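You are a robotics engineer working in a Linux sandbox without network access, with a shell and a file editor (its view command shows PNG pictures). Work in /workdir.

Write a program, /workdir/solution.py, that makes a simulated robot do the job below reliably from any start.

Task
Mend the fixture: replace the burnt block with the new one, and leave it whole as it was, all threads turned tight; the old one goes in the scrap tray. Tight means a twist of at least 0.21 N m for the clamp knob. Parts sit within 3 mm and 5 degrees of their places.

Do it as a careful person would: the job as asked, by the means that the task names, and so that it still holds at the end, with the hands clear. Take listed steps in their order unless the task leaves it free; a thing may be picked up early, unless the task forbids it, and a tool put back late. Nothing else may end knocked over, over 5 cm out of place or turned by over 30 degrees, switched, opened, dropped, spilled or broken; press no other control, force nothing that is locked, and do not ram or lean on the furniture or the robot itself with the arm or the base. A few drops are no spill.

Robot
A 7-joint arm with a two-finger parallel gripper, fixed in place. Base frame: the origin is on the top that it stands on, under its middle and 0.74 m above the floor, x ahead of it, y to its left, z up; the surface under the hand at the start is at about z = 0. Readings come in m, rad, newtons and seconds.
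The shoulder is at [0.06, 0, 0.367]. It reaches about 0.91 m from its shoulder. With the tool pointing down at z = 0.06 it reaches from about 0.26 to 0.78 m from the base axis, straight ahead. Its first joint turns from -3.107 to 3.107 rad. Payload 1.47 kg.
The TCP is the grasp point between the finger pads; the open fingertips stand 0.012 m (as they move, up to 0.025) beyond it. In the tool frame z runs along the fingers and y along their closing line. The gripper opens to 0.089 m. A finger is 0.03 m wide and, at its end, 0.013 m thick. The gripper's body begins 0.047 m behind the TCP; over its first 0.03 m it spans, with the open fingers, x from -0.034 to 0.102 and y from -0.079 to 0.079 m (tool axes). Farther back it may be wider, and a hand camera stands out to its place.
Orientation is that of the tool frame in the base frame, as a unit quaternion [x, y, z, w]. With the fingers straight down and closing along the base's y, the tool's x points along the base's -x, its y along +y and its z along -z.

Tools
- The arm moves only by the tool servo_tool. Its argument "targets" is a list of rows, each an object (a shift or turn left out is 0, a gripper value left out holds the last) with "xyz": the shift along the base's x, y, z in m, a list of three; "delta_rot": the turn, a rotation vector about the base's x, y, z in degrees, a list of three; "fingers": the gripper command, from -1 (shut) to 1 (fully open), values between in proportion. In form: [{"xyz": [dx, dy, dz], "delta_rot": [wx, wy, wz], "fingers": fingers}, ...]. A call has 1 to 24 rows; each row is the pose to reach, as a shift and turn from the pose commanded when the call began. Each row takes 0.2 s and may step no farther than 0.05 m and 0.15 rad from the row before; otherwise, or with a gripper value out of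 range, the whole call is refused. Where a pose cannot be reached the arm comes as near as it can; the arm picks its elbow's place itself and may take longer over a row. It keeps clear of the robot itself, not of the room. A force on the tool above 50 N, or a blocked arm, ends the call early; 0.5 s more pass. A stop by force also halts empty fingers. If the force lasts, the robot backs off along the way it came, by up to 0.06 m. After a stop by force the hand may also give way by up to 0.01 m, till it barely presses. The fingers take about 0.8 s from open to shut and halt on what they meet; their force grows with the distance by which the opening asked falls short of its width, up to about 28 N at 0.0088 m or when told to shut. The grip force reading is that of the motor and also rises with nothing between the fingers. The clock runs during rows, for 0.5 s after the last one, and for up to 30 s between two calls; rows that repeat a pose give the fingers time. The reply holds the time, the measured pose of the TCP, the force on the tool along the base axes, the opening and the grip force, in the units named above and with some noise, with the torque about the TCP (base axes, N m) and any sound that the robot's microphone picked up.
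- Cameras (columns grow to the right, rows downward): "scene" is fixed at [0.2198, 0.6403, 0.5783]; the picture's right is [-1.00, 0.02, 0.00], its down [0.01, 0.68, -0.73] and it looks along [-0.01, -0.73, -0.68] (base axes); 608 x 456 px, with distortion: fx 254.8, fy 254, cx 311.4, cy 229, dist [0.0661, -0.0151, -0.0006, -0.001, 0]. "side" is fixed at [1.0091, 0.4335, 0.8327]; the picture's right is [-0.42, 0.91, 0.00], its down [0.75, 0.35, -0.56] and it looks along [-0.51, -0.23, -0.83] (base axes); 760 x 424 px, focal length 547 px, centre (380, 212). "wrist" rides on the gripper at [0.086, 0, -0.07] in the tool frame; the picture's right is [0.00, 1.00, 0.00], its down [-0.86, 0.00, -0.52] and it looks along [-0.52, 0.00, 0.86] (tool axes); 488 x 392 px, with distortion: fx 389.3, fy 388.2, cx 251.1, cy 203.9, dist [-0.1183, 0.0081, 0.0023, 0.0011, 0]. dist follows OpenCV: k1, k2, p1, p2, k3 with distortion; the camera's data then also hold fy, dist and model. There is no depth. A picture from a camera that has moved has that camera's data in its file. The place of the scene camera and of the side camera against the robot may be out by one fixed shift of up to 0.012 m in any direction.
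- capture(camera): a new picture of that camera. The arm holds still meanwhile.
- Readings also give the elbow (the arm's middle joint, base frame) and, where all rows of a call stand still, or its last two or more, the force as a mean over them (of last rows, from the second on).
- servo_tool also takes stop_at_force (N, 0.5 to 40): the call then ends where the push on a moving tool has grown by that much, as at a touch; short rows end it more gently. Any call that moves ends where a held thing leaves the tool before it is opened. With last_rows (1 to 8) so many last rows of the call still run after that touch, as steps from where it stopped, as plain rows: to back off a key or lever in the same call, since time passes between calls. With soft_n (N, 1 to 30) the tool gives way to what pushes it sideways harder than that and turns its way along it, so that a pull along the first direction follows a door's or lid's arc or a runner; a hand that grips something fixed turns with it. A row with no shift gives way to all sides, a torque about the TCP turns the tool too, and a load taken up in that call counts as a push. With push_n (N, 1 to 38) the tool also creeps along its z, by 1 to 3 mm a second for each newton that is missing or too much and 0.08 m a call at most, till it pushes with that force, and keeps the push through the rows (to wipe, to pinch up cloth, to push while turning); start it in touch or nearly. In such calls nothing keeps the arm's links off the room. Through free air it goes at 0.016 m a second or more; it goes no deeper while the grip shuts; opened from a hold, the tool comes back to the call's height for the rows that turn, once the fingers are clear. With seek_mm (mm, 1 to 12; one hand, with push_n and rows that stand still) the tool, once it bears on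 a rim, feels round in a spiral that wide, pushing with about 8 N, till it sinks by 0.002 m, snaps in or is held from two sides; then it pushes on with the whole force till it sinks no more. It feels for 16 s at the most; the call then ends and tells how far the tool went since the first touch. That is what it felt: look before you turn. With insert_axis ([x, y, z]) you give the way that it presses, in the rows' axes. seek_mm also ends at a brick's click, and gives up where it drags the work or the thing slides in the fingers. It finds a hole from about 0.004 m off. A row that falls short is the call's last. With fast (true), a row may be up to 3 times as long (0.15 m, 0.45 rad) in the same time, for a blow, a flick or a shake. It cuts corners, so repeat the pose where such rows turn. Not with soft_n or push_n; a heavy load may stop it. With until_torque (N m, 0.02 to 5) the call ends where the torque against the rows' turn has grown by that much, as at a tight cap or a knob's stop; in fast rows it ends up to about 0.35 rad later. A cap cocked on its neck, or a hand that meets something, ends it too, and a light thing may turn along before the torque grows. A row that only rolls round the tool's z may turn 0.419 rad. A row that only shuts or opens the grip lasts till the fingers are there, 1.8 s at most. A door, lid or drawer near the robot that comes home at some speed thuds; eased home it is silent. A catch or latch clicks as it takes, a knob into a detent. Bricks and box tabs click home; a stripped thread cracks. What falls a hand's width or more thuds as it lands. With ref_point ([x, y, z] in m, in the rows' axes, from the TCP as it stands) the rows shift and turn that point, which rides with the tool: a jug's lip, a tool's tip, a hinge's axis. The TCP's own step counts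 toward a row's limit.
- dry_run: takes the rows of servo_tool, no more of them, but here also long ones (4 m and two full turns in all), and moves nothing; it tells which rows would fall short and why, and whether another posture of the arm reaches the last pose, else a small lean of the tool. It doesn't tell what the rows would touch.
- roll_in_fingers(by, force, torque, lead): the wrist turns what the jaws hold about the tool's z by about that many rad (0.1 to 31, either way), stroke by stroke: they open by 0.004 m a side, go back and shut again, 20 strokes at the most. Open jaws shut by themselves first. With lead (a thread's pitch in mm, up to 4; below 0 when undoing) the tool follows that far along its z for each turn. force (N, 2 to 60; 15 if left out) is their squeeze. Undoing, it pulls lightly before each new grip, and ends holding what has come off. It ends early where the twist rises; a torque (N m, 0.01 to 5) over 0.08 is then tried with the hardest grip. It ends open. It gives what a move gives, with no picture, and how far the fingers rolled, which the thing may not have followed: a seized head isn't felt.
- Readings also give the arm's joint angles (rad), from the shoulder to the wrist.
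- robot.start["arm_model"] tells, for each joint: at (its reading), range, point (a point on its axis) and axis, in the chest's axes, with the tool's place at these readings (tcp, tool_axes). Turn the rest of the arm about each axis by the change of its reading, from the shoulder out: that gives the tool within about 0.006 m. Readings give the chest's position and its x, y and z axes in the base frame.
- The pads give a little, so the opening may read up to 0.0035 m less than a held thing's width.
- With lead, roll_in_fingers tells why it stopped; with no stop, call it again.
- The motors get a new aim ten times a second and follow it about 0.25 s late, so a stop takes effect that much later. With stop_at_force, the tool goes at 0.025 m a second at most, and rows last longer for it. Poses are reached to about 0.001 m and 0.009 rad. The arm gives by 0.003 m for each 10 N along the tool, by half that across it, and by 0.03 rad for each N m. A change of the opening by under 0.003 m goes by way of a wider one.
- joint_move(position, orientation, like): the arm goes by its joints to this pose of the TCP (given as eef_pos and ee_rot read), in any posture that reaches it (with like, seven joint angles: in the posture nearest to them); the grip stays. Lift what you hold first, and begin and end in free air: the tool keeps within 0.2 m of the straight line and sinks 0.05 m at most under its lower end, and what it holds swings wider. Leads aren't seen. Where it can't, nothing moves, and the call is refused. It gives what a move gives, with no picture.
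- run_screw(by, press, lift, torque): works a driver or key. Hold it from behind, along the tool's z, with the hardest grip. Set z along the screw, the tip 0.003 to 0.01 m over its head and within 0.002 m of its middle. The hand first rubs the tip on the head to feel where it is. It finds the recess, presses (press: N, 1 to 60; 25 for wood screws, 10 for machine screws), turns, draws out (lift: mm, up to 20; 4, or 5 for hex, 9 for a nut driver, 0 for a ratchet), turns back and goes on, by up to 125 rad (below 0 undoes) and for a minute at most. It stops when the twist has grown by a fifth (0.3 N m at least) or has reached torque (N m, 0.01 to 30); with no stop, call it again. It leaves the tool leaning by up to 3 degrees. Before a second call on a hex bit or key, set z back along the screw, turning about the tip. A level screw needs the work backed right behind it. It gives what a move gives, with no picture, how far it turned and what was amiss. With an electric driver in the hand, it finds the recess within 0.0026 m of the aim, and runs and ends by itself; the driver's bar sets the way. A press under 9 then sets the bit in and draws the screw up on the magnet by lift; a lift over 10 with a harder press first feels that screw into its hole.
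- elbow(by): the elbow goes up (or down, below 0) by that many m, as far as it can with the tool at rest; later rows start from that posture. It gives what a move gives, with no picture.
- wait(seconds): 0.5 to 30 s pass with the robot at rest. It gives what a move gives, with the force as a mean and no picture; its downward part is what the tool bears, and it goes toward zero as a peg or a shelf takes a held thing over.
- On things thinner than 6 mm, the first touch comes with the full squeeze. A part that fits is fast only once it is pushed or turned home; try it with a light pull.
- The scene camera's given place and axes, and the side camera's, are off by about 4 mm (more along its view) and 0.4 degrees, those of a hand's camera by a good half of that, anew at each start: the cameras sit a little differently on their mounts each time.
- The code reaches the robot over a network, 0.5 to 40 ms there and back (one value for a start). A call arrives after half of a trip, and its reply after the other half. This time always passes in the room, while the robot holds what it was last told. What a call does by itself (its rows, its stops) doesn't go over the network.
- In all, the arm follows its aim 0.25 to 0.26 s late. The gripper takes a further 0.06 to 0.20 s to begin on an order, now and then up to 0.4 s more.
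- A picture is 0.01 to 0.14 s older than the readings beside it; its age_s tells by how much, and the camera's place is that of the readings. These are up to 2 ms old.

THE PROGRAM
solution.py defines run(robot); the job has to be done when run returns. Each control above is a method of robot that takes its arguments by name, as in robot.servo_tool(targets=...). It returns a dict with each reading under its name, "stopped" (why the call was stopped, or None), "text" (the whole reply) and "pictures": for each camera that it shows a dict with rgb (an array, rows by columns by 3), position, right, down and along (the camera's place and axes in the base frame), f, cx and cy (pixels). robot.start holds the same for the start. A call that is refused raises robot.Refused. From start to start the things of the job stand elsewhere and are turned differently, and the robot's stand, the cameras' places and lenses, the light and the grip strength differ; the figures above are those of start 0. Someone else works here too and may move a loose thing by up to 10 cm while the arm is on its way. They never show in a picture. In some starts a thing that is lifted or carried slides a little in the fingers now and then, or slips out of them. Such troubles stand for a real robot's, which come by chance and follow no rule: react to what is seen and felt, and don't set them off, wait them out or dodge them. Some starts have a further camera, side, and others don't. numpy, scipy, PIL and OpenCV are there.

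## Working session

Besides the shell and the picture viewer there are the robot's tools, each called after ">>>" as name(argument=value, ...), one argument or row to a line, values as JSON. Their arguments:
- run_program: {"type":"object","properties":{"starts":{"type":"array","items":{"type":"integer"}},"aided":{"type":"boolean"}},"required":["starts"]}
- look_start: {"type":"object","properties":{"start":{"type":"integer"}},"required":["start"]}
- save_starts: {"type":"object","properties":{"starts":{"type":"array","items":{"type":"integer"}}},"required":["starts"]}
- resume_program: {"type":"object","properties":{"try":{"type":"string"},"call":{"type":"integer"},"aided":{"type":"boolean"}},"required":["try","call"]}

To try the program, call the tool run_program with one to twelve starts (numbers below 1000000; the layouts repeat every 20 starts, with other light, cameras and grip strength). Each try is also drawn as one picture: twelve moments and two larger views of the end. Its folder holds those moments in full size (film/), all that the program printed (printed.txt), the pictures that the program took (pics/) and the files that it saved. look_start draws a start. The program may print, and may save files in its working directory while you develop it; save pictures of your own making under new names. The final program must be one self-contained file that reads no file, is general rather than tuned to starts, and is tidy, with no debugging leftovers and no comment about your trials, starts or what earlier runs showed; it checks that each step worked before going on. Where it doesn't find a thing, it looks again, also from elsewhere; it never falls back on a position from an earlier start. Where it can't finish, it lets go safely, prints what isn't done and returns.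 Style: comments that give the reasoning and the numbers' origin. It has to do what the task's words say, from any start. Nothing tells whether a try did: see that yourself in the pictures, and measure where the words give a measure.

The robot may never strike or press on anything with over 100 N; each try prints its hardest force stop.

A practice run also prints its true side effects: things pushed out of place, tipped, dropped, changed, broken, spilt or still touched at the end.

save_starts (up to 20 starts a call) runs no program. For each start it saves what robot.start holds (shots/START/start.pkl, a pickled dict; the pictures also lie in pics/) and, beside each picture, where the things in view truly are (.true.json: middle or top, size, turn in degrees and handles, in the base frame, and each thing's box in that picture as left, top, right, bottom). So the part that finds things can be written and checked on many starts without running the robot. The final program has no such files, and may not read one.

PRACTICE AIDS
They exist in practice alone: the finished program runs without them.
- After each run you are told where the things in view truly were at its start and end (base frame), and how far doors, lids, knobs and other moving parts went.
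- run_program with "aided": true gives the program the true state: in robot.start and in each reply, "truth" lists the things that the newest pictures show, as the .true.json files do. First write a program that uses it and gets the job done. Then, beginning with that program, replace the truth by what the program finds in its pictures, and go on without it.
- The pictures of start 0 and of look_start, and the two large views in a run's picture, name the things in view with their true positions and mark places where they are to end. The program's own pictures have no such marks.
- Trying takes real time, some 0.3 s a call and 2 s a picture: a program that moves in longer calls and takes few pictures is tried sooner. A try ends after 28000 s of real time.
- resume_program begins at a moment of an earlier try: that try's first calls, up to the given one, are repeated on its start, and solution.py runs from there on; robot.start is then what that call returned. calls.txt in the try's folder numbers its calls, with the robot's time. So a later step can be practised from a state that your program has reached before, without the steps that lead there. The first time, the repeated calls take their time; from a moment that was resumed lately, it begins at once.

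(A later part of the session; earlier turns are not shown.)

```bash
cd /workdir; sed -n 300,581p dev/p3_job.py
```

```text
        for solid, T in self.solids(self.things) + [(solid, np.eye(4)) for solid in STAND]:
            room[self.free] = np.minimum(room[self.free], solid.distance(apply(inv(T), cells[self.free])))
        # If it will still lie toppled, the next grip has to lean: that needs mid reach, and the arm's plane.
        tool, quarters = setting_down(shape, arm.grip)
        toppled = quarters > 0
        some = np.s_[::5, ::5] if toppled else np.s_[::3, ::3]      # those places take longer to weigh
        places = cells[some][room[some] > 25 * MM][:, :2]
        far, way = norm(places - SHOULDER[:2], axis=1), unit(places - SHOULDER[:2])
        easy = (0.38, 0.48) if toppled else (0.32, 0.58)
        costs = 3 * norm(places - arm.tool[:2, 3], axis=1) + (10 + 10 * toppled) * np.abs(far - np.clip(far, *easy))
        costs += sum(2 * (norm(places - xy, axis=1) < 0.06) for xy in self.held.cramped)

        def fingertips(width):
            aside = width / 2 + PLAY + 13 * MM
            return grid((-15 * MM, 15 * MM), (-aside, aside), (fingertip(width),))

        # The fingers need room both to let it go, and to come for it again with the proper grip.
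        fingers = apply(inv(arm.grip), fingertips(arm.opening))
        if not toppled and not shape.is_round:
            fingers = np.vstack([fingers, apply(proper_grip(shape), fingertips(shape.size[1]))])

        def room_round(points):
            return room[map_index(places[:, None] + points[:, :2])].min(1)

        spots = []
        for turn in np.arange(-180, 180, 15) * DEG:
            yaw = heading(arm.tool) + np.pi + turn
            T = shape.resting(level(0, 0, yaw) @ tool @ arm.grip, np.zeros(2))
            askew = 1.5 * toppled * np.abs(way @ (np.sin(yaw), -np.cos(yaw)))
            left = np.minimum(room_round(apply(T, shape.points)), room_round(apply(T, fingers)) + 10 * MM)
            spots += [(xy, yaw, 0, cost + 0.2 * abs(turn) - 25 * min(gap, 0.05))
                      for xy, cost, gap in zip(places, costs + askew, left) if gap > 14 * MM and cost < 3 + 2 * toppled]
        self.set_down(spots, sequel=self.retaking_effort(tool, quarters))

    def retaking_effort(self, tool, quarters):
        """For a load that is set down with this tool orientation: a measure of how hard it is to take up again
        from a spot; with the proper grip, or if it is left toppled, with one that rights it."""
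        shape = self.held.shape
        lying = shape.resting(tool @ self.arm.grip, np.zeros(2))
        if quarters:
            grips = [(T, width) for T, width, _ in distinct(makeshift_grips(shape, lying))
                     if setting_down(shape, inv(T) @ lying, 3 * DEG)[1] < quarters]
        else:
            grips = [(proper_grip(shape, heading(lying) + yaw), shape.size[1])
                     for yaw in np.arange(0, 360, 90 if shape.is_round else 180) * DEG]

        def effort(xy, yaw):
            least = min((self.grip_effort(level(*xy, yaw) @ T, width) for T, width in grips), default=0)
            # If someone moves it by 10 cm, the arm may have to come 6 cm nearer to the mast.
            by_mast = max(1 - mast_gap(pointing_down((*xy, 0.05), 0)) / 0.06, 0)
            return np.clip(least - 1, 0, 4) + 2 * by_mast       # a righting grip's lean alone costs about 1

        return effort

    def scrap(self):
        """Lay the load on the floor of the scrap tray. Leaning outward, the fingers reach farther;
        leaning inward, they reach up to the robot's stand."""
        tray = self.tray.pose
        spots = [(apply(tray, offset)[:2], heading(tray) + k * np.pi / 2, lean, 20 * norm(offset) + abs(lean))
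                 for offset in grid((-24, -12, 0, 12, 24), (-14, 0, 14), (0,)) * MM for k in range(4)
                 for lean in np.array([0, 6, 12, 18, 25, -6, -12, -18, -25]) * DEG]
        self.set_down(spots, in_tray=True)

    def fit(self, seats, stages):
        """Lower the load into the best of its seats. stages: the heights (mm) of its foot at which it engages."""
        arm, shape = self.arm, self.held.shape
        clear = (stages[0] + 12) * MM - seats[0][2, 3]

        def effort(k):
            if np.arccos(-np.clip(arm.grip[2, 2], -1, 1)) > 12 * DEG:
                return np.inf
            return seat_cost(shape, k) + self.effort(raised(seats[k] @ inv(arm.grip), clear))

        k = min(range(len(seats)), key=effort)
        crosswise = abs(arm.opening - shape.size[1]) < 3.5 * MM and (shape.is_round or abs(arm.grip[1, 1]) > 0.9)
        if effort(k) == np.inf or not crosswise:
            return self.park()          # to take it again with a better grip
        self.travel(raised(seats[k] @ inv(arm.grip), clear))
        above = arm.tool
        if self.held.in_doubt('in the fingers', self.measure_grip(self.look(self.held))) or effort(k) == np.inf:
            return self.park()
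        seated = seats[k] @ inv(arm.grip)
        tips = apply(seated, finger_points(arm.opening))[:, 2].min() - seats[k][2, 3]
        if tips < shape.tips - 4 * MM:
            return self.park()

        def short():
            self.check_load()
            return arm.tool[2, 3] - seated[2, 3]

        for stage in stages:
            goal = raised(seated, (stage + 2.5) * MM - seats[k][2, 3])
            if arm.feel_to(goal, 5):
                break
            arm.settle(goal, about=arm.grip[:3, 3])
        arm.feel_to(raised(seated, -3 * MM), 5)
        if short() > 2 * MM:
            arm.do('servo_tool', targets=[{}] * 2, push_n=8, seek_mm=3)
        # A part that is a little askew in the fingers meets the floor early, and drops home when it is let go.
        if short() < 0.65 * (stages[-1] * MM - seats[k][2, 3]):
            return self.let_go()
        thing = self.held
        thing.misses += 1
        arm.feel_to(above, 15)
        self.check_load()
        if thing.misses % 2 == 0:       # this grip has failed twice
            self.park()
        raise Trouble(f'the {thing.name} did not go in')


# ---------------------------------------------------------------- the job

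TIGHTEN_TO = 0.36       # N m; the task asks for 0.21, and a mean of eight readings is good to 0.04


class Job(Hands):

    def persist(self, step, tries=12):
        """Repeat a step till it says that it is done."""
        for _ in range(tries):
            try:
                if step():
                    return
            except Trouble as trouble:
                print(f'{trouble}; trying again')
        raise Stuck('it kept going wrong')

    def bring(self, thing, is_there, put, seats=()):
        """Move a thing till a fresh look shows it where it belongs."""
        def step():
            self.unwind(2.9 if self.held else 2)        # the joints end at 3.05 rad; a load goes high only if it must
            if not self.held:
                views = self.locate(thing)
                if is_there(thing.pose):
                    return True
                if thing is self.knob and self.on_thread(thing.pose):
                    self.unscrew()
                else:
                    self.unwind(1.4)        # a leaning grip can take the other 1.6 rad
                    self.pick(thing, views, seats)
            if self.held:
                put()
            return False

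        self.persist(step, 16)

    def put_aside(self, thing):
        self.bring(thing, lambda T: self.distance_to_others(thing, T) > 8 * MM, self.park)

    def in_tray(self, T):
        """Looks at the tray afresh; that is done now, as a load is never to be carried high."""
        self.locate(self.tray)
        offset = apply(inv(self.tray.pose) @ T, BURNT.corners)
        return (np.abs(offset[:, :2]) < TRAY.size[:2] / 2 + 2 * MM).all() and offset[:, 2].min() < 10 * MM

    @staticmethod
    def sits_at(T, seat):
        """Well within the task's 3 mm and 5 degrees; the blocks and the plate look alike when turned end for end."""
        return (norm(T[:2, 3] - seat[:2, 3]) < 2.5 * MM and abs(T[2, 3] - seat[2, 3]) < 2 * MM
                and tilt(T) < 3 * DEG and abs(wrapped(heading(T) - heading(seat), np.pi)) < 4.5 * DEG)

    def on_thread(self, T):
        on_axis = norm(T[:2, 3] - self.frame[:2, 3]) < 3.5 * MM and tilt(T) < 10 * DEG
        return on_axis and T[2, 3] < (THREAD_START + 2.5) * MM

    def grip_knob(self, twist=0.0):
        """Put the open fingers round the knob, with the tool's axis on the stud's."""
        arm = self.arm
        tool = tool_pose(np.r_[self.frame[:2, 3], self.knob.pose[2, 3] + proper_grip(KNOB)[2, 3]], twist)
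        arm.set_opening(KNOB.size[1] + 2 * PLAY)
        self.travel(raised(tool, 30 * MM))
        if arm.feel_to(tool, 5):
            arm.feel_to(raised(tool, 30 * MM), 15)
            raise Trouble('the fingers met something on their way round the knob')
        arm.settle(tool)

    def leave_knob(self):
        self.arm.set_opening(KNOB.size[1] + 2 * PLAY)
        self.arm.feel_to(raised(self.arm.tool, 35 * MM), 15)

    def unscrew(self):
        """One spell of undoing, about 2.5 turns; ends holding the knob if it has come off."""
        arm = self.arm
        self.grip_knob()
        start = arm.tool[2, 3]
        stopped = arm.do('roll_in_fingers', by=-31, lead=-PITCH, force=25)
        self.knob.pose = level(*self.frame[:2, 3], 0, min(self.knob.pose[2, 3] + arm.tool[2, 3] - start, STUD_TOP * MM))
        if stopped and abs(arm.opening - KNOB.size[1]) < 3.5 * MM:
            arm.set_opening(0)
            self.held, arm.grip = self.knob, inv(proper_grip(KNOB))
            self.lift()
        else:
            self.leave_knob()

    def tighten(self):
        """One spell of doing the knob up; says whether it is now tight and down on the plate."""
        arm = self.arm
        self.put_knob_on()
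        self.grip_knob()
        start = arm.tool[2, 3]
        stopped = arm.do('roll_in_fingers', by=31, lead=PITCH, torque=0.2, force=25)
        self.knob.pose = self.seat(max((self.knob.pose[2, 3] + arm.tool[2, 3] - start) / MM, KNOB_SEAT))
        self.leave_knob()
        if not stopped:
            return False
        self.locate(self.knob)
        if self.knob.pose[2, 3] > (KNOB_SEAT + 2.5) * MM:
            self.put_aside(self.knob)
            raise Trouble('the knob jammed before it was down')
        return self.turn_home()

    def turn_home(self):
        """The roll's own stop acts on single readings, which chatter by 0.1 N m: go on by their mean."""
        arm = self.arm
        self.grip_knob(-1.0)
        idle = []
        for _ in range(8):
            arm.do('wait', seconds=0.5)
            idle.append(arm.reply['wrist_torque'][2])
        arm.set_opening(0)
        readings, turned_by = [0.0] * 8, 0
        while turned_by < 120 and np.mean(readings[-8:]) < TIGHTEN_TO:
            step = 3.0 if np.mean(readings[-3:]) < 0.15 else 1.25       # near the end a degree adds 0.015 N m
            if arm.do('servo_tool', targets=[{'delta_rot': [0, 0, -step]}]):
                break
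            turned_by += step
            readings.append(arm.reply['wrist_torque'][2] - np.mean(idle))
        self.torque = np.mean(readings[-8:])
        self.leave_knob()
        return self.torque >= TIGHTEN_TO

    def put_knob_on(self):
        seats = [self.seat(THREAD_START) @ level(0, 0, k * 30 * DEG) for k in range(12)]
        self.bring(self.knob, self.on_thread, lambda: self.fit(seats, [STUD_TOP]), seats)

    def put_in_seat(self, thing, seat, stages):
        seats = [seat, seat @ level(0, 0, np.pi)]
        self.bring(thing, lambda T: self.sits_at(T, seat), lambda: self.fit(seats, stages), seats)

    def put_in_pocket(self, block, x):
        self.put_in_seat(block, self.seat(POCKET_FLOOR, x), [RIM_TOP])

    def put_plate_on(self):
        """It goes over the stud first, and then its recesses go over the blocks' tops."""
        self.put_in_seat(self.plate, self.seat(PLATE_SEAT), [STUD_TOP, POCKET_FLOOR + 20])

    def steps(self):
        return [
            ('find the fixture, the new block and the tray', lambda: self.persist(lambda: self.survey() or True, 3)),
            ('take the knob off', lambda: self.put_aside(self.knob)),
            ('take the plate off', lambda: self.put_aside(self.plate)),
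            ('scrap the burnt block', lambda: self.bring(self.burnt, self.in_tray, self.scrap)),
            ('fit the new block', lambda: self.put_in_pocket(self.new, self.pocket)),
            ('check the other block', lambda: self.put_in_pocket(self.sound, -self.pocket)),
            ('put the plate on', self.put_plate_on),
            ('put the knob on and tighten it', lambda: self.persist(self.tighten)),
        ]

    def withdraw(self):
        """Leave nothing in the hand, and the hand clear."""
        for _ in range(3):
            with contextlib.suppress(Trouble):
                if self.held:
                    self.park()
        with contextlib.suppress(Trouble):
            if self.held:               # no bare mat can be reached: set it down on whatever is below
                self.arm.feel_to(raised(self.arm.tool, -self.arm.tool[2, 3]), 4)
                self.let_go()
            self.rise()


def run(robot):
    job = Job(robot)
    steps = job.steps()
    try:
        while steps:
            steps[0][1]()
            print('done:', steps.pop(0)[0])
        print(f'The fixture is mended; the knob took {job.torque:.2f} N m.')
    except Exception as reason:         # Stuck, or anything unforeseen: either way the hand must still let go
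        print(f'Stopped: {reason}. Not done: {", ".join(name for name, _ in steps)}.')
    job.withdraw()
```

```bash
cd /workdir; ls runs/071_start3002; grep -n "" runs/071_start3002/log.txt | sed -n 60,135p | cut -c1-330
```

```text
calls.txt
film
film.png
log.txt
park_114.pkl
park_136.pkl
park_268.pkl
park_288.pkl
park_55.pkl
pics
printed.txt
solution.py
60:   #80 at [0.5063, 0.2898, 0.115] [0.78, 0.539, -0.211, 1.983, 0.18, 0.639, -1.716] lack -0.0
61:      like 0.03 edges 0.23 colour 0.08
62: #81 recognise1 knob 0.03 [500.1, 302.3, -0.0] yaw -2.3 tilt 0.0 ERR [-10.9, 30.3, -42.0] dyaw -16.3 truetilt 0
63:   #82 at [0.5256, 0.2912, 0.1156] [0.73, 0.578, -0.182, 1.911, 0.157, 0.667, -1.841] lack 0.003
64:      like 0.03 edges 0.22 colour 0.07
65: #83 recognise1 knob 0.03 [516.1, 304.2, 5.3] yaw 0.8 tilt 0.0 ERR [5.1, 32.2, -36.7] dyaw -13.2 truetilt 0
66:   #86 at [0.0381, 0.2467, 0.1652] [1.52, -0.468, 0.176, 3.009, 0.145, 0.6, 0.911] lack -0.001
67:      like 0.00 edges 0.00 colour 0.00
68: #87 recognise1 knob 0.00 [28.2, 239.0, 0.0] yaw 8.0 tilt 0.0 ERR [-482.8, -33.0, -42.0] dyaw -6.0 truetilt 0
69:   #90 at [0.3612, 0.1088, 0.3694] [0.487, -0.546, -0.115, 2.419, -0.063, 1.265, 2.412] lack 0.002
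70:   #92 at [0.3604, 0.1102, 0.3706] [0.841, -0.592, -0.394, 2.405, -0.223, 1.299, 1.009] lack 0.013
71:   #93 t=341.6 elbow {'by': 0.015695767297526305} [0.3604, 0.1103, 0.3705] j7 0.98 force: [0.2, 0.3, 0.0] | wrist_torque: [0.01, -0.01, -0.01] | width: 0.0597 | grasp_force: 0.0
72:   #95 t=346.2 servo_tool {} [0.3632, 0.1067, 0.3697] j7 -0.20 force: [0.5, 0.2, 0.0] | wrist_torque: [-0.02, 0.01, 0.02] | width: 0.0597 | grasp_force: 0.0 | the forearm leant on something, up to 60 N | hardest press of base, trunk or arm so far: 60 N | stopped in row 14: the arm was blocked (forearm on something outside); t
73:   #96 at [0.3633, 0.1067, 0.3698] [0.974, -0.621, -0.504, 2.398, -0.298, 1.321, -0.096] lack 0.014
74:   #97 t=348.1 elbow {'by': 0.016721524042984878} [0.3633, 0.1066, 0.3696] j7 -0.26 force: [0.3, -0.2, 0.9] | wrist_torque: [0.01, -0.02, -0.02] | width: 0.0597 | grasp_force: 0.0 | hardest press of base, trunk or arm so far: 60 N
75:the hand did not get to [0.361 0.109 0.37 ]: stopped in row 14: the arm was blocked (forearm on something outside); the commanded pose is now the measured one; trying again
76:   #98 at [0.5102, 0.2431, 0.1153] [0.63, 0.48, -0.134, 2.075, 0.108, 0.593, -0.34] lack 0.0
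77:      like 0.00 edges 0.00 colour 0.14
78: #99 recognise1 knob 0.63 [529.7, 284.7, 71.3] yaw -56.8 tilt 106.6 ERR [6.8, 4.6, 10.0] dyaw -70.8 truetilt 0
79:   #100 at [0.524, 0.2669, 0.1668] [0.454, 0.429, 0.073, 1.965, -0.047, 0.749, -1.56] lack 0.003
80:      like 0.80 edges 0.80 colour 0.71
81: #101 recognise1 knob 0.97 [510.5, 273.1, 43.0] yaw 38.6 tilt 0.0 ERR [-0.5, 1.1, 1.0] dyaw 24.6 truetilt 0
82:   #102 t=361.3 servo_tool {} [0.524, 0.2668, 0.1668] j7 -1.56 force: [-0.2, 1.0, -0.9] | mean force: [-0.14, -0.18, 0.17] | wrist_torque: [0.01, 0.02, -0.02] | width: 0.0517 | grasp_force: 0.1 | hardest press of base, trunk or arm so far: 60 N
83:   #103 at [0.5109, 0.2734, 0.1069] [0.449, 0.536, 0.098, 2.005, -0.086, 0.606, -1.641] lack -0.0
84:      like 0.98 edges 0.98 colour 0.97
85: #104 close_on knob [510.6, 273.1, 42.0] yaw 38.6 tilt 0.0 ERR [-0.4, 1.1, 0.0] dyaw 24.6 truetilt 0 lean [ 0.  0. -0.] twist -1.70 w 0.032
86:   #112 settled [ 0.3  0.5 -0. ] [ 0.   0.1 -0.1]
87:   #113 t=371.3 servo_tool {} [0.511, 0.2736, 0.0767] j7 -1.65 force: [0.3, 0.2, -0.3] | mean force: [0.05, -0.11, 0.29] | wrist_torque: [0.02, 0.0, 0.0] | width: 0.0316 | grasp_force: 28.3 | hardest press of base, trunk or arm so far: 60 N
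88:   #116 at [0.4949, 0.3706, 0.0507] [0.625, 0.775, 0.086, 1.784, -0.11, 0.588, -1.464] lack 0.001
89:      like 0.99 edges 0.99 colour 0.99
90: #117 grip knob True [ 0.4  0.7 34.4] pitch 0.8 ERR [-0.9, 1.5, 0.3] dyaw 24.5 truetilt 0
91:   #119 t=379.7 servo_tool {'stop_at_force': 4} [0.4941, 0.369, 0.0348] j7 -1.47 force: [-0.2, -0.7, 1.8] | wrist_torque: [-0.06, -0.01, 0.0] | width: 0.0316 | grasp_force: 28.0 | hardest press of base, trunk or arm so far: 60 N | stopped in row 5: the force on the tool changed by as much as was asked; the commanded pose now 
92: #119 let_go knob [494.1, 370.1, 0.4] yaw 38.6 tilt 0.2
93:   #120 t=380.6 servo_tool {} [0.4941, 0.369, 0.0347] j7 -1.47 force: [-0.1, -0.4, -0.3] | mean force: [-0.26, -0.08, -0.13] | wrist_torque: [0.02, 0.01, 0.02] | width: 0.0512 | grasp_force: 0.0 | hardest press of base, trunk or arm so far: 60 N
94:   #122 at [0.5029, 0.3622, 0.1156] [0.569, 0.632, 0.127, 1.81, -0.11, 0.702, -1.524] lack -0.0
95:      like 1.00 edges 1.00 colour 0.94
96: #123 recognise1 knob 1.00 [494.5, 369.1, 0.0] yaw 39.6 tilt 0.0 ERR [-0.5, 0.1, 0.0] dyaw 25.6 truetilt 0
97:done: take the knob off
98:   #125 at [0.5187, 0.252, 0.1659] [0.421, 0.401, 0.086, 2.012, -0.044, 0.735, -1.496] lack 0.0
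99:      like 1.00 edges 1.00 colour 0.87
100: #126 recognise1 guide plate 1.00 [519.7, 250.1, 30.0] yaw 0.1 tilt 0.0 ERR [-0.3, 0.1, -0.0] dyaw 0.1 truetilt 0
101:   #127 t=392.3 servo_tool {} [0.5187, 0.252, 0.1659] j7 -1.49 force: [0.9, -1.0, 0.2] | mean force: [-0.35, 0.07, -0.02] | wrist_torque: [0.01, -0.01, 0.04] | width: 0.0741 | grasp_force: 0.1 | hardest press of base, trunk or arm so far: 60 N
102:   #129 at [0.5194, 0.2507, 0.071] [0.723, 0.627, -0.222, 2.007, 0.262, 0.536, 0.309] lack 0.004
103:   #130 t=399.6 elbow {'by': 0.006903589973273447} [0.5193, 0.251, 0.0714] j7 0.41 force: [0.1, 1.0, -0.2] | wrist_torque: [-0.02, 0.02, -0.01] | width: 0.0741 | grasp_force: 0.0 | hardest press of base, trunk or arm so far: 60 N
104:      like 0.93 edges 0.93 colour 0.84
105: #131 close_on guide plate [520.0, 249.8, 29.9] yaw 0.1 tilt 0.0 ERR [-0.0, -0.2, -0.1] dyaw 0.1 truetilt 0 lean [ 0.  0. -0.] twist 0.50 w 0.054
106:   #134 settled [ 0.2 -0.2 -0.7] [-0.3  0.3  0.3]
107:   #135 t=404.8 servo_tool {} [0.5204, 0.2497, 0.0541] j7 0.41 force: [0.0, 0.0, 0.5] | mean force: [-0.15, 0.09, 0.35] | wrist_torque: [0.01, 0.03, -0.04] | width: 0.0542 | grasp_force: 27.9 | hardest press of base, trunk or arm so far: 60 N
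108:   #137 at [0.2838, 0.191, 0.0391] [0.724, 0.319, 0.019, 2.822, 0.161, -0.002, 0.576] lack 0.002
109:      like 0.94 edges 0.94 colour 0.85
110: #138 grip guide plate True [ 0.7  0.6 24.7] pitch -0.0 ERR [1.4, -0.5, -0.7] dyaw 0.1 truetilt 0
111:   #140 t=414.1 servo_tool {'stop_at_force': 4} [0.2849, 0.1906, 0.0241] j7 0.58 force: [-0.4, 1.2, -0.6] | wrist_torque: [0.0, 0.01, 0.0] | width: 0.0542 | grasp_force: 28.1 | hardest press of base, trunk or arm so far: 60 N | stopped in row 5: the force on the tool changed by as much as was asked; the commanded pose now li
112: #140 let_go guide plate [285.6, 190.0, -0.6] yaw 0.1 tilt 0.0
113:   #141 t=415.2 servo_tool {} [0.2852, 0.1906, 0.0241] j7 0.58 force: [0.5, 0.0, -0.7] | mean force: [0.2, 0.11, -0.02] | wrist_torque: [-0.05, -0.01, 0.0] | width: 0.0737 | grasp_force: 0.1 | hardest press of base, trunk or arm so far: 60 N
114:   #143 at [0.2881, 0.1896, 0.1347] [0.84, -0.136, -0.159, 2.866, -0.054, 0.41, 0.614] lack 0.003
115:   #144 t=419.2 elbow {'by': 0.006355021155204252} [0.2878, 0.1899, 0.1348] j7 0.62 force: [0.1, -0.6, -0.5] | wrist_torque: [0.0, -0.03, 0.02] | width: 0.0737 | grasp_force: 0.1 | hardest press of base, trunk or arm so far: 60 N
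116:      like 1.00 edges 1.00 colour 0.86
117: #145 recognise1 guide plate 1.00 [284.3, 190.5, -0.0] yaw 0.2 tilt 0.0 ERR [-0.7, -0.5, -0.0] dyaw 0.2 truetilt 0
118:done: take the plate off
119:   #146 at [0.4567, 0.251, 0.1262] [0.74, 0.353, -0.171, 2.241, 0.112, 0.56, 0.548] lack 0.002
120:      like 0.93 edges 0.93 colour 0.96
121: #147 recognise1 burnt block 0.93 [467.6, 250.0, 16.0] yaw 0.1 tilt 0.0 ERR [-0.4, -0.0, -0.0] dyaw 0.1 truetilt 0
122:   #148 at [0.3201, 0.3533, 0.1847] [0.93, 0.124, 0.007, 2.347, -0.009, 0.667, 0.541] lack 0.0
123:      like 0.94 edges 0.94 colour 1.00
124: #149 recognise1 scrap tray 0.94 [295.6, 346.9, 0.0] yaw 21.0 tilt 0.0 ERR [-1.4, -0.1, -0.2] dyaw -0.0 truetilt 0
125:   #150 t=427.8 servo_tool {} [0.3202, 0.3533, 0.1846] j7 0.54 force: [1.7, -0.4, 0.3] | mean force: [0.22, -0.23, 0.03] | wrist_torque: [0.01, 0.01, 0.0] | width: 0.0495 | grasp_force: 0.0 | hardest press of base, trunk or arm so far: 60 N
126:   #151 at [0.4688, 0.2498, 0.071] [0.7, 0.52, -0.14, 2.192, 0.175, 0.442, 0.417] lack 0.002
127:      like 0.94 edges 0.94 colour 0.96
128: #152 close_on burnt block [467.8, 249.8, 16.0] yaw 0.1 tilt 0.0 ERR [-0.2, -0.2, -0.0] dyaw 0.1 truetilt 0 lean [ 0.  0. -0.] twist 0.55 w 0.030
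129:   #155 settled [-0.2 -0.2  0.2] [-0.3 -0.1 -0.3]
130:   #156 t=435.8 servo_tool {} [0.4672, 0.25, 0.048] j7 0.43 force: [-0.1, 0.5, 0.4] | mean force: [-0.02, 0.11, 0.44] | wrist_torque: [0.0, 0.02, -0.01] | width: 0.0298 | grasp_force: 28.2 | hardest press of base, trunk or arm so far: 60 N
131:   #158 at [0.2953, 0.3458, 0.0807] [1.005, 0.361, -0.028, 2.429, 0.049, 0.354, 0.569] lack 0.0
132:      like 0.73 edges 0.73 colour 0.95
133: #159 grip burnt block True [ 0.9  0.5 31.7] pitch 2.9 ERR [0.7, -0.2, 0.0] dyaw 0.2 truetilt 1
134:   #161 t=445.0 servo_tool {'stop_at_force': 4} [0.2926, 0.3463, 0.0371] j7 0.64 force: [-0.4, -0.3, 1.8] | wrist_torque: [-0.01, 0.04, -0.01] | width: 0.0298 | grasp_force: 27.6 | hardest press of base, trunk or arm so far: 60 N | stopped in row 11: the force on the tool changed by as much as was asked; the commanded pose n
135: #161 let_go burnt block [295.1, 346.7, 5.5] yaw 21.7 tilt 0.6
```

```bash
cd /workdir; grep -n "" runs/071_start3002/log.txt | sed -n 1,62p | cut -c1-260; sed -n 88,100p runs/071_start3002/calls.txt | cut -c1-300
```

```text
1:   #1 t=1.1 servo_tool {} [0.2357, 0.3014, 0.3235] j7 -2.15 force: [-0.1, -0.7, -0.6] | mean force: [0.2, -0.55, 0.07] | wrist_torque: [-0.03, 0.0, 0.02] | width: 0.0887 | grasp_force: 0.0
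2:   #2 at [0.235, 0.3007, 0.3709] [0.911, -0.445, 0.113, 2.339, 0.051, 1.244, -2.145] lack 0.001
3:   #3 at [0.5262, 0.2465, 0.3698] [0.613, 0.176, -0.138, 1.702, 0.023, 1.271, -2.374] lack 0.003
4:   #5 at [0.5262, 0.2463, 0.3683] [0.679, 0.175, -0.211, 1.712, 0.038, 1.26, -0.815] lack 0.003
5:   #6 t=13.1 elbow {'by': 0.006368151654415175} [0.5263, 0.2463, 0.3683] j7 -0.81 force: [-0.9, 0.5, -0.3] | wrist_torque: [-0.02, 0.01, 0.02] | width: 0.0887 | grasp_force: 0.2
6:   #8 at [0.5263, 0.2463, 0.3712] [0.836, 0.182, -0.386, 1.705, 0.073, 1.269, 0.737] lack -0.001
7:   #10 at [0.5252, 0.2454, 0.3692] [0.915, 0.188, -0.473, 1.71, 0.091, 1.269, 2.292] lack 0.001
8:   #12 at [0.4762, 0.2261, 0.1713] [0.944, 0.281, -0.452, 2.213, 0.195, 0.686, 2.213] lack 0.003
9:   #13 t=31.5 elbow {'by': 0.006115086659835842} [0.4761, 0.2262, 0.1717] j7 2.26 force: [0.1, -0.3, -0.3] | wrist_torque: [0.01, 0.0, 0.02] | width: 0.0887 | grasp_force: 0.1
10:   #15 at [0.5634, 0.2749, 0.1685] [0.522, 0.532, -0.028, 1.791, 0.026, 0.815, 0.763] lack -0.002
11:   #17 at [0.5633, 0.2731, 0.1698] [0.267, 0.539, 0.262, 1.799, -0.183, 0.819, -0.665] lack 0.001
12:   #19 at [0.4757, 0.227, 0.1701] [-0.086, 0.307, 0.593, 2.213, -0.276, 0.689, -2.155] lack 0.005
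13:   #20 t=45.1 elbow {'by': 0.008485964758918049} [0.4756, 0.227, 0.1702] j7 -2.26 force: [0.1, 0.1, 0.0] | wrist_torque: [0.01, -0.02, -0.01] | width: 0.0887 | grasp_force: 0.2
14: survey: frame [519.5, 250.2, 0.0] yaw 0.1 tilt 0.0  ERR [-0.5, 0.2, 0.0] dyaw 0.1 truetilt 0 corr [ 2.2 -2.7  2.1] [-0.34 -0.17 -0.26] 
15:  leaflet [601.3, -20.3, -0.0] yaw 170.6 tilt 0.0 
16:  tray [301.8, 345.0, 0.0] yaw 21.0 tilt 0.0 
17:  new [537.8, 164.8, 0.0] yaw 9.0 tilt 0.0 pocket -52
18:done: find the fixture, the new block and the tray
19:   #22 at [0.5233, 0.2414, 0.1565] [0.328, 0.419, 0.159, 2.023, -0.094, 0.709, -1.525] lack -0.001
20:      like 0.99 edges 0.99 colour 0.96
21: #23 recognise1 knob 0.99 [519.4, 250.4, 42.4] yaw -2.3 tilt 0.0 ERR [-0.6, 0.4, 0.4] dyaw -2.3 truetilt 0
22:   #24 t=54.7 servo_tool {} [0.5233, 0.2414, 0.1566] j7 -1.53 force: [-0.2, 0.0, -0.4] | mean force: [-0.25, 0.14, -0.06] | wrist_torque: [-0.02, 0.0, 0.02] | width: 0.052 | grasp_force: 0.1
23:   #25 at [0.5217, 0.2491, 0.1074] [0.602, 0.529, -0.11, 2.018, 0.101, 0.602, -0.075] lack 0.0
24:   #27 settled [0.4 0.2 0.8] [-0.1 -0.3  0. ]
25:   #28 t=127.3 roll_in_fingers {'by': -31, 'lead': -1.25, 'force': 25} [0.52, 0.2499, 0.0816] j7 -2.81 force: [0.7, -0.4, -0.2] | mean force: [-0.03, -0.11, -0.02] | wrist_torque: [-0.07, -0.01, -0.03] | width: 0.0472 | grasp_force: 0.1 | fingers rolled: -1
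26:   #29 t=128.2 servo_tool {} [0.52, 0.25, 0.0815] j7 -2.81 force: [0.4, 0.0, -0.1] | mean force: [0.13, 0.11, -0.12] | wrist_torque: [0.01, 0.0, 0.0] | width: 0.0517 | grasp_force: 0.1
27:   #31 at [0.5245, 0.2414, 0.1611] [-0.026, 0.466, 0.534, 2.012, -0.344, 0.745, -1.353] lack 0.009
28:   #32 t=136.4 elbow {'by': 0.011674556326454085} [0.5244, 0.2417, 0.161] j7 -1.53 force: [-0.6, -0.6, -0.5] | wrist_torque: [0.02, 0.03, 0.0] | width: 0.0517 | grasp_force: 0.0
29:      like 1.00 edges 1.00 colour 0.96
30: #33 recognise1 knob 1.00 [519.4, 250.7, 45.9] yaw -4.7 tilt 0.0 ERR [-0.6, 0.7, 0.9] dyaw -14.7 truetilt 0
31:   #34 t=137.4 servo_tool {} [0.5245, 0.2415, 0.161] j7 -1.53 force: [0.1, -0.5, 0.8] | mean force: [-0.11, -0.15, 0.0] | wrist_torque: [0.01, -0.01, 0.0] | width: 0.0517 | grasp_force: 0.1
32:   #35 at [0.5197, 0.2506, 0.111] [0.578, 0.515, -0.08, 2.028, 0.072, 0.599, -0.051] lack 0.002
33:   #42 settled [ 0.2 -0.2  0.2] [ 0.2 -0.2  0. ]
34:   #43 t=215.0 roll_in_fingers {'by': -31, 'lead': -1.25, 'force': 25} [0.5194, 0.2495, 0.0844] j7 -2.81 force: [-0.3, -0.3, 0.1] | mean force: [0.25, -0.02, -0.08] | wrist_torque: [-0.02, 0.01, -0.02] | width: 0.0469 | grasp_force: 0.0 | fingers rolled: -1
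35:   #44 t=216.1 servo_tool {} [0.5194, 0.2495, 0.0843] j7 -2.81 force: [-0.2, 0.4, -0.7] | mean force: [-0.08, 0.1, -0.18] | wrist_torque: [-0.04, 0.03, -0.02] | width: 0.0523 | grasp_force: 0.0
36:   #46 at [0.5239, 0.242, 0.1647] [-0.03, 0.461, 0.541, 2.007, -0.335, 0.759, -1.358] lack 0.007
37:   #47 t=224.2 elbow {'by': 0.009622798920306482} [0.524, 0.242, 0.1648] j7 -1.45 force: [0.0, -0.3, 0.0] | wrist_torque: [-0.01, 0.02, -0.01] | width: 0.0523 | grasp_force: 0.1
38:      like 0.95 edges 0.95 colour 0.95
39: #48 recognise1 knob 0.95 [519.2, 250.7, 49.2] yaw -4.0 tilt 0.0 ERR [-0.8, 0.7, 1.2] dyaw -24.0 truetilt 0
40:   #49 t=225.2 servo_tool {} [0.524, 0.242, 0.1648] j7 -1.45 force: [0.4, 0.5, -0.9] | mean force: [-0.1, 0.14, 0.17] | wrist_torque: [0.02, -0.02, -0.02] | width: 0.0523 | grasp_force: 0.0
41:   #50 at [0.5197, 0.2501, 0.1138] [0.429, 0.51, 0.072, 2.026, -0.063, 0.611, 0.045] lack -0.001
42:   #52 settled [-0.2  0.2  0.7] [-0.1 -0.  -0.1]
43:   #53 t=254.2 roll_in_fingers {'by': -31, 'lead': -1.25, 'force': 25} [0.5199, 0.2504, 0.0909] j7 -2.81 force: [-1.1, 0.7, 0.1] | wrist_torque: [-0.03, -0.01, 0.0] | width: 0.0316 | grasp_force: 28.3 | fingers rolled: -6.458 | strokes: 3 | stopped: it has 
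44:   #54 t=254.9 servo_tool {} [0.5198, 0.2504, 0.0908] j7 -2.81 force: [-0.4, -0.1, 0.7] | mean force: [-0.15, 0.08, -0.09] | wrist_torque: [0.01, 0.0, 0.0] | width: 0.0316 | grasp_force: 27.9
45:   #58 t=261.5 servo_tool {} [0.5003, 0.3019, 0.1258] j7 -2.37 force: [-0.5, -0.6, 0.7] | mean force: [-0.13, 0.19, -0.02] | wrist_torque: [0.01, -0.01, 0.02] | width: 0.0001 | grasp_force: 22.5
46:the knob has slipped out of the fingers; trying again
47:   #59 t=263.0 servo_tool {} [0.5002, 0.3019, 0.1257] j7 -2.37 force: [0.3, 1.0, -0.4] | mean force: [-0.05, -0.06, -0.01] | wrist_torque: [-0.02, 0.0, -0.02] | width: 0.0597 | grasp_force: 0.0
48:   #60 at [0.5247, 0.2392, 0.1149] [0.033, 0.559, 0.457, 2.016, -0.401, 0.654, -1.311] lack 0.006
49:   #61 t=268.6 elbow {'by': 0.009075763034001035} [0.5247, 0.239, 0.1151] j7 -1.40 force: [-0.2, 0.6, -0.6] | wrist_torque: [0.01, 0.0, -0.01] | width: 0.0597 | grasp_force: 0.1
50:      like 0.00 edges 0.00 colour 0.98
51: #62 recognise1 knob 0.55 [661.2, 230.2, 67.7] yaw 18.6 tilt 180.0 ERR [150.2, -41.8, -4.3] dyaw 4.6 truetilt 0
52:   #64 at [0.652, 0.2267, 0.1533] [0.367, 0.749, -0.002, 1.473, 0.002, 0.918, -0.005] lack 0.001
53:      like 0.00 edges 0.18 colour 0.01
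54: #65 recognise1 knob 0.00 [658.1, 226.6, 65.5] yaw 10.8 tilt 180.0 ERR [147.1, -45.4, -6.5] dyaw -3.2 truetilt 0
55:   #66 at [0.5858, 0.2885, 0.2996] [0.457, 0.466, 0.058, 1.494, -0.03, 1.185, 0.017] lack -0.0
56:   #70 at [0.495, 0.1164, 0.3702] [0.433, -0.093, -0.164, 2.018, -0.017, 1.213, 2.372] lack 0.002
57:   #72 at [0.494, 0.1158, 0.3704] [0.469, -0.094, -0.201, 2.019, -0.017, 1.216, 0.801] lack -0.001
58:   #74 at [0.4945, 0.1163, 0.3703] [0.508, -0.094, -0.237, 2.019, -0.024, 1.213, -0.771] lack -0.002
59:   #76 at [0.4952, 0.1168, 0.3698] [0.7, -0.098, -0.421, 2.016, -0.04, 1.215, -2.318] lack 0.001
60:   #80 at [0.5063, 0.2898, 0.115] [0.78, 0.539, -0.211, 1.983, 0.18, 0.639, -1.716] lack -0.0
61:      like 0.03 edges 0.23 colour 0.08
62: #81 recognise1 knob 0.03 [500.1, 302.3, -0.0] yaw -2.3 tilt 0.0 ERR [-10.9, 30.3, -42.0] dyaw -16.3 truetilt 0
88 327.6 s servo_tool
89 331.9 s servo_tool
90 336.6 s servo_tool
91 336.7 s capture
92 340.8 s servo_tool
93 341.6 s elbow
94 341.7 s capture
95 346.2 s servo_tool
96 346.9 s servo_tool
97 348.1 s elbow
98 353.3 s servo_tool
99 353.3 s capture
100 358.6 s servo_tool
```

View /workdir/runs/071_start3002/film.png

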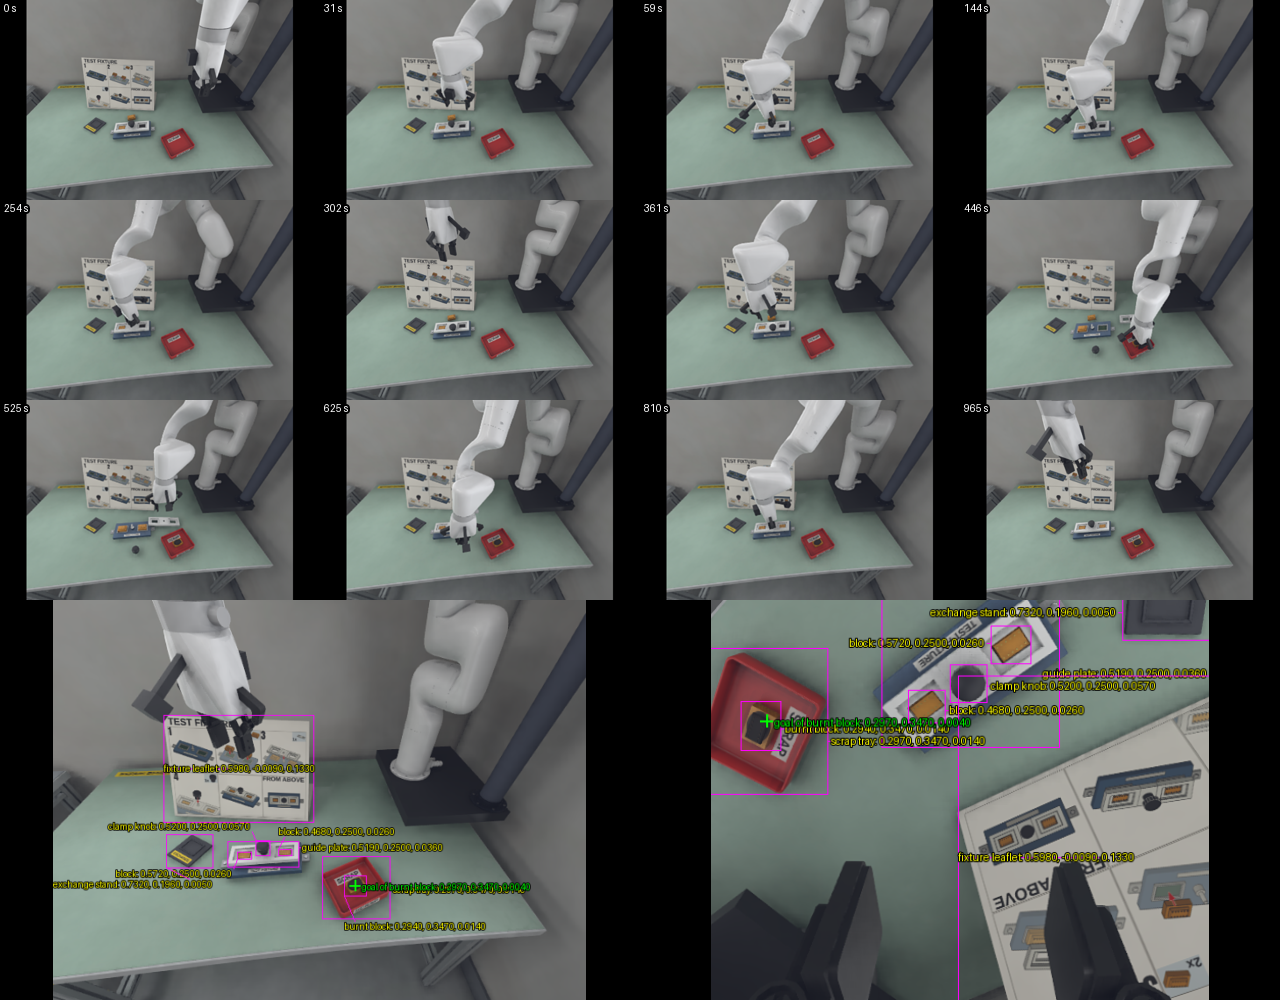

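```bash
cd /workdir; grep -n "" runs/071_start3000/log.txt | awk -F: '$1>0' | grep -n "#25[0-9]\|#26[0-9]\|#27[0-9]\|like\|room" | tail -60 | head -40 | cut -c1-240; cat dev/tl.py; cat dev/t60.py
```

```text
251:251:   #260 at [0.5235, 0.2095, 0.1359] [0.408, 0.421, 0.016, 2.089, -0.009, 0.632, 0.302] lack -0.0
252:252:      like 0.04 edges 0.14 colour 0.18
253:253: #261 recognise1 guide plate 0.61 [521.7, 166.6, 34.3] yaw -1.0 tilt 20.1 ERR [-0.5, -3.5, -2.1] dyaw 1.0 truetilt 57
254:254:   #262 at [0.5229, 0.1633, 0.1701] [0.543, 0.304, -0.208, 2.154, 0.099, 0.688, 1.496] lack 0.002
255:255:      like 0.22 edges 0.29 colour 0.47
256:256: #263 recognise1 guide plate 0.40 [457.5, 380.8, 27.0] yaw -0.1 tilt 90.0 ERR [-64.6, 206.8, -15.0] dyaw 1.9 truetilt 57
257:257: #263 recognise2 guide plate 0.42 [449.9, 380.2, 27.0] yaw 0.7 tilt 90.0 ERR [-72.0, 206.2, -15.0] dyaw 2.7 truetilt 57
258:258:   #265 at [0.4405, 0.3573, 0.1545] [0.625, 0.339, 0.124, 2.234, -0.105, 0.363, 0.602] lack 0.0
259:259:      like 0.17 edges 0.33 colour 0.32
260:260: #266 recognise1 guide plate 0.20 [450.3, 369.5, 38.1] yaw 0.2 tilt 90.0 ERR [-71.7, 207.5, -3.9] dyaw 2.2 truetilt 57
261:261:   #268 at [0.601, 0.1955, 0.2998] [0.365, 0.375, -0.021, 1.628, 0.005, 1.14, 0.518] lack 0.0
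262:262:   #270 at [0.5124, 0.1614, 0.1355] [0.403, 0.351, -0.061, 2.201, 0.047, 0.593, 0.482] lack -0.0
263:263:      like 0.00 edges 0.00 colour 0.71
264:264: #271 recognise1 guide plate 0.77 [507.7, 168.5, 0.0] yaw 0.0 tilt 0.0 ERR [-14.3, 0.5, -36.0] dyaw 2.0 truetilt 57
265:265:   #272 at [0.5087, 0.1707, 0.137] [0.141, 0.354, 0.22, 2.204, -0.133, 0.593, -0.949] lack -0.0
266:266:      like 0.90 edges 0.90 colour 0.67
267:267: #273 recognise1 guide plate 0.90 [512.2, 167.3, 0.0] yaw 0.2 tilt 0.0 ERR [-9.8, -0.7, -36.0] dyaw 2.2 truetilt 57
268:268: #273 drag guide plate from [512.2, 167.3, 0.0] yaw 0.2 tilt 0.0
269:269:the fingers have no room at the guide plate; trying again
270:270:   #274 at [0.512, 0.1693, 0.136] [0.157, 0.361, 0.199, 2.196, -0.124, 0.593, -0.859] lack 0.003
271:271:   #275 t=653.0 elbow {'by': 0.006267748635124912} [0.5119, 0.1693, 0.1359] j7 -0.86 force: [-0.2, -0.7, -0.2] | wrist_torque: [0.01, -0.03, 0.0] | width: 0.0595 | grasp_force: 0.0
272:272:      like 0.71 edges 0.71 colour 0.69
273:273: #276 recognise1 guide plate 0.72 [515.7, 169.5, 8.0] yaw 0.3 tilt 0.0 ERR [-6.3, 1.5, -28.0] dyaw 2.3 truetilt 57
274:274:   #277 at [0.5182, 0.1698, 0.1437] [0.389, 0.349, -0.037, 2.173, 0.03, 0.614, 0.503] lack 0.0
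275:275:      like 0.39 edges 0.39 colour 0.78
276:276: #278 recognise1 guide plate 0.83 [508.0, 168.6, 0.0] yaw 0.1 tilt 0.0 ERR [-14.0, 0.6, -36.0] dyaw 2.1 truetilt 57
277:277: #278 recognise2 guide plate 0.84 [509.5, 168.4, 2.1] yaw 0.1 tilt 2.5 ERR [-12.5, 0.1, -33.9] dyaw 2.1 truetilt 57
278:278: #278 drag guide plate from [509.5, 168.4, 2.1] yaw 0.1 tilt 2.5
279:279:the fingers have no room at the guide plate; trying again
280:280:   #279 at [0.5123, 0.1673, 0.1381] [0.387, 0.353, -0.033, 2.189, 0.023, 0.607, 0.483] lack -0.001
281:281:      like 0.58 edges 0.58 colour 0.78
284:284:      like 0.92 edges 0.92 colour 0.67
287:287:the fingers have no room at the guide plate; trying again
289:289:      like 0.63 edges 0.63 colour 0.69
292:292:      like 0.89 edges 0.89 colour 0.95
301:301:      like 0.49 edges 0.50 colour 0.58
304:304:      like 0.22 edges 0.22 colour 0.65
308:308:      like 0.48 edges 0.70 colour 0.41
313:313:      like 0.32 edges 0.32 colour 0.69
316:316:the fingers have no room at the guide plate; trying again
from prog import *
import pickle,time,v as _v
from PIL import Image
def tool_of(r):
    T=np.eye(4); T[:3,:3]=Rotation.from_quat(r['ee_rot']).as_matrix(); T[:3,3]=r['eef_pos']; return T
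s0=pickle.load(open('../shots/0/start.pkl','rb'))
mount=inv(tool_of(s0))@camera_pose(s0['pictures']['wrist'])
def W(run,n,w=.089,c=np.eye(4)): return View(_v.load(f'../runs/{run:03d}_start0/pics/{n:03d}_wrist.png'),mount,c,w)
def P(n,w,c): return View(pickle.load(open(f'../runs/005_start0/{n}.pkl','rb'))['pictures']['wrist'],mount,c,w)
def draw(view,items,scale=1.0,crop=None):
    im=cv2.resize(view.rgb.clip(0,255).astype(np.uint8),None,fx=scale,fy=scale,interpolation=cv2.INTER_CUBIC)
    for shape,T in items:
        p,*_=shape.edges(view,T)
        for u in view.pixels(apply(T,p)): cv2.circle(im,tuple(int(a) for a in np.round((u+.5)*scale-.5)),int(scale>1.2),(255,0,0),-1)
    if crop:
        c=((view.pixels(apply(T,shape.middle))+.5)*scale).astype(int); im=np.array(Image.fromarray(im).crop((c[0]-crop,c[1]-crop,c[0]+crop,c[1]+crop)))
    return im
def sheet(ims,cols,out='/tmp/a.png'):
    h=max(i.shape[0] for i in ims);w=max(i.shape[1] for i in ims); A=np.zeros((h*((len(ims)+cols-1)//cols),w*cols,3),np.uint8)
    for k,i in enumerate(ims): A[k//cols*h:k//cols*h+i.shape[0],k%cols*w:k%cols*w+i.shape[1]]=i
    Image.fromarray(A).save(out)
def fmt(T): return f'{np.round(T[:3,3]*1000,1)} yaw {heading(T)/DEG:.1f} tilt {tilt(T)/DEG:.1f}'
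def calib(V,F):
    def model(x):
        for v in V: v.pose=v.given@pose(x[6:9],x[9:])
        return nudged(F,x)
    T=fit_edges(FIXTURE,V,model,LYING_FLAT+(3*MM,)*3+(.5*DEG,)*3,reaches=(10,7,5,3,2,2))
    return T,inv(V[0].given)@V[0].pose
import re,json,glob,os
def corr_of(run):
    m=re.search(r'corr \[(.*?)\] \[(.*?)\]',open(f'../runs/{run}/log.txt' if os.path.exists(f'../runs/{run}/log.txt') else f'../runs/{run}/printed.txt').read()); f=lambda s:np.array([float(a) for a in s.split()])
    return pose(f(m[1])*MM,f(m[2])*DEG)
def R(run,n,w=.06): return View(_v.load(f'../runs/{run}/pics/{n:03d}_wrist.png'),mount,corr_of(run),w)
def drawm(view,shape,T,scale=3,crop=220):
    im=cv2.resize(view.rgb.clip(0,255).astype(np.uint8),None,fx=scale,fy=scale,interpolation=cv2.INTER_CUBIC)
    p,*_=shape.edges(view,T); q,uv,_,_=edge_matches(shape,view,T,3)
    good=q[norm(view.pixels(apply(T,q))-uv,axis=1)<1.2] if len(q) else q
    for pts,c in((p,(255,0,0)),(good,(0,255,255))):
        for u in view.pixels(apply(T,pts)): cv2.circle(im,tuple(int(a) for a in np.round((u+.5)*scale-.5)),1,c,-1)
    c=((view.pixels(apply(T,shape.middle))+.5)*scale).astype(int); return np.array(Image.fromarray(im).crop((c[0]-crop,c[1]-crop,c[0]+crop,c[1]+crop)))
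def picfile(run,n):
    caps=[int(l.split()[0]) for l in open(f'../runs/{run}/calls.txt') if 'capture' in l]
    fs=[f for f in sorted(glob.glob(f'../runs/{run}/pics/*.png'),key=lambda f:int(os.path.basename(f).split('_')[0])) if not os.path.basename(f).startswith('000')]
    return fs[caps.index(n)]
def R(run,n,w=.06): return View(_v.load(picfile(run,n)),mount,corr_of(run),w)
import sys,json
import v as _v, tl; tl._v=_v
from tl import *
run=sys.argv[1]; ns=[int(a) for a in sys.argv[2:]]
ims=[]
for n in ns:
    f=picfile(run,n); im=np.array(Image.open(f).convert('RGB')); j=json.load(open(f.replace('.png','.json')))
    im=cv2.resize(im,(400,320)); cv2.putText(im,f"{n} {np.round(j['position'],2)}",(4,16),0,.5,(255,255,0),1); ims.append(im)
sheet(ims,4)
```

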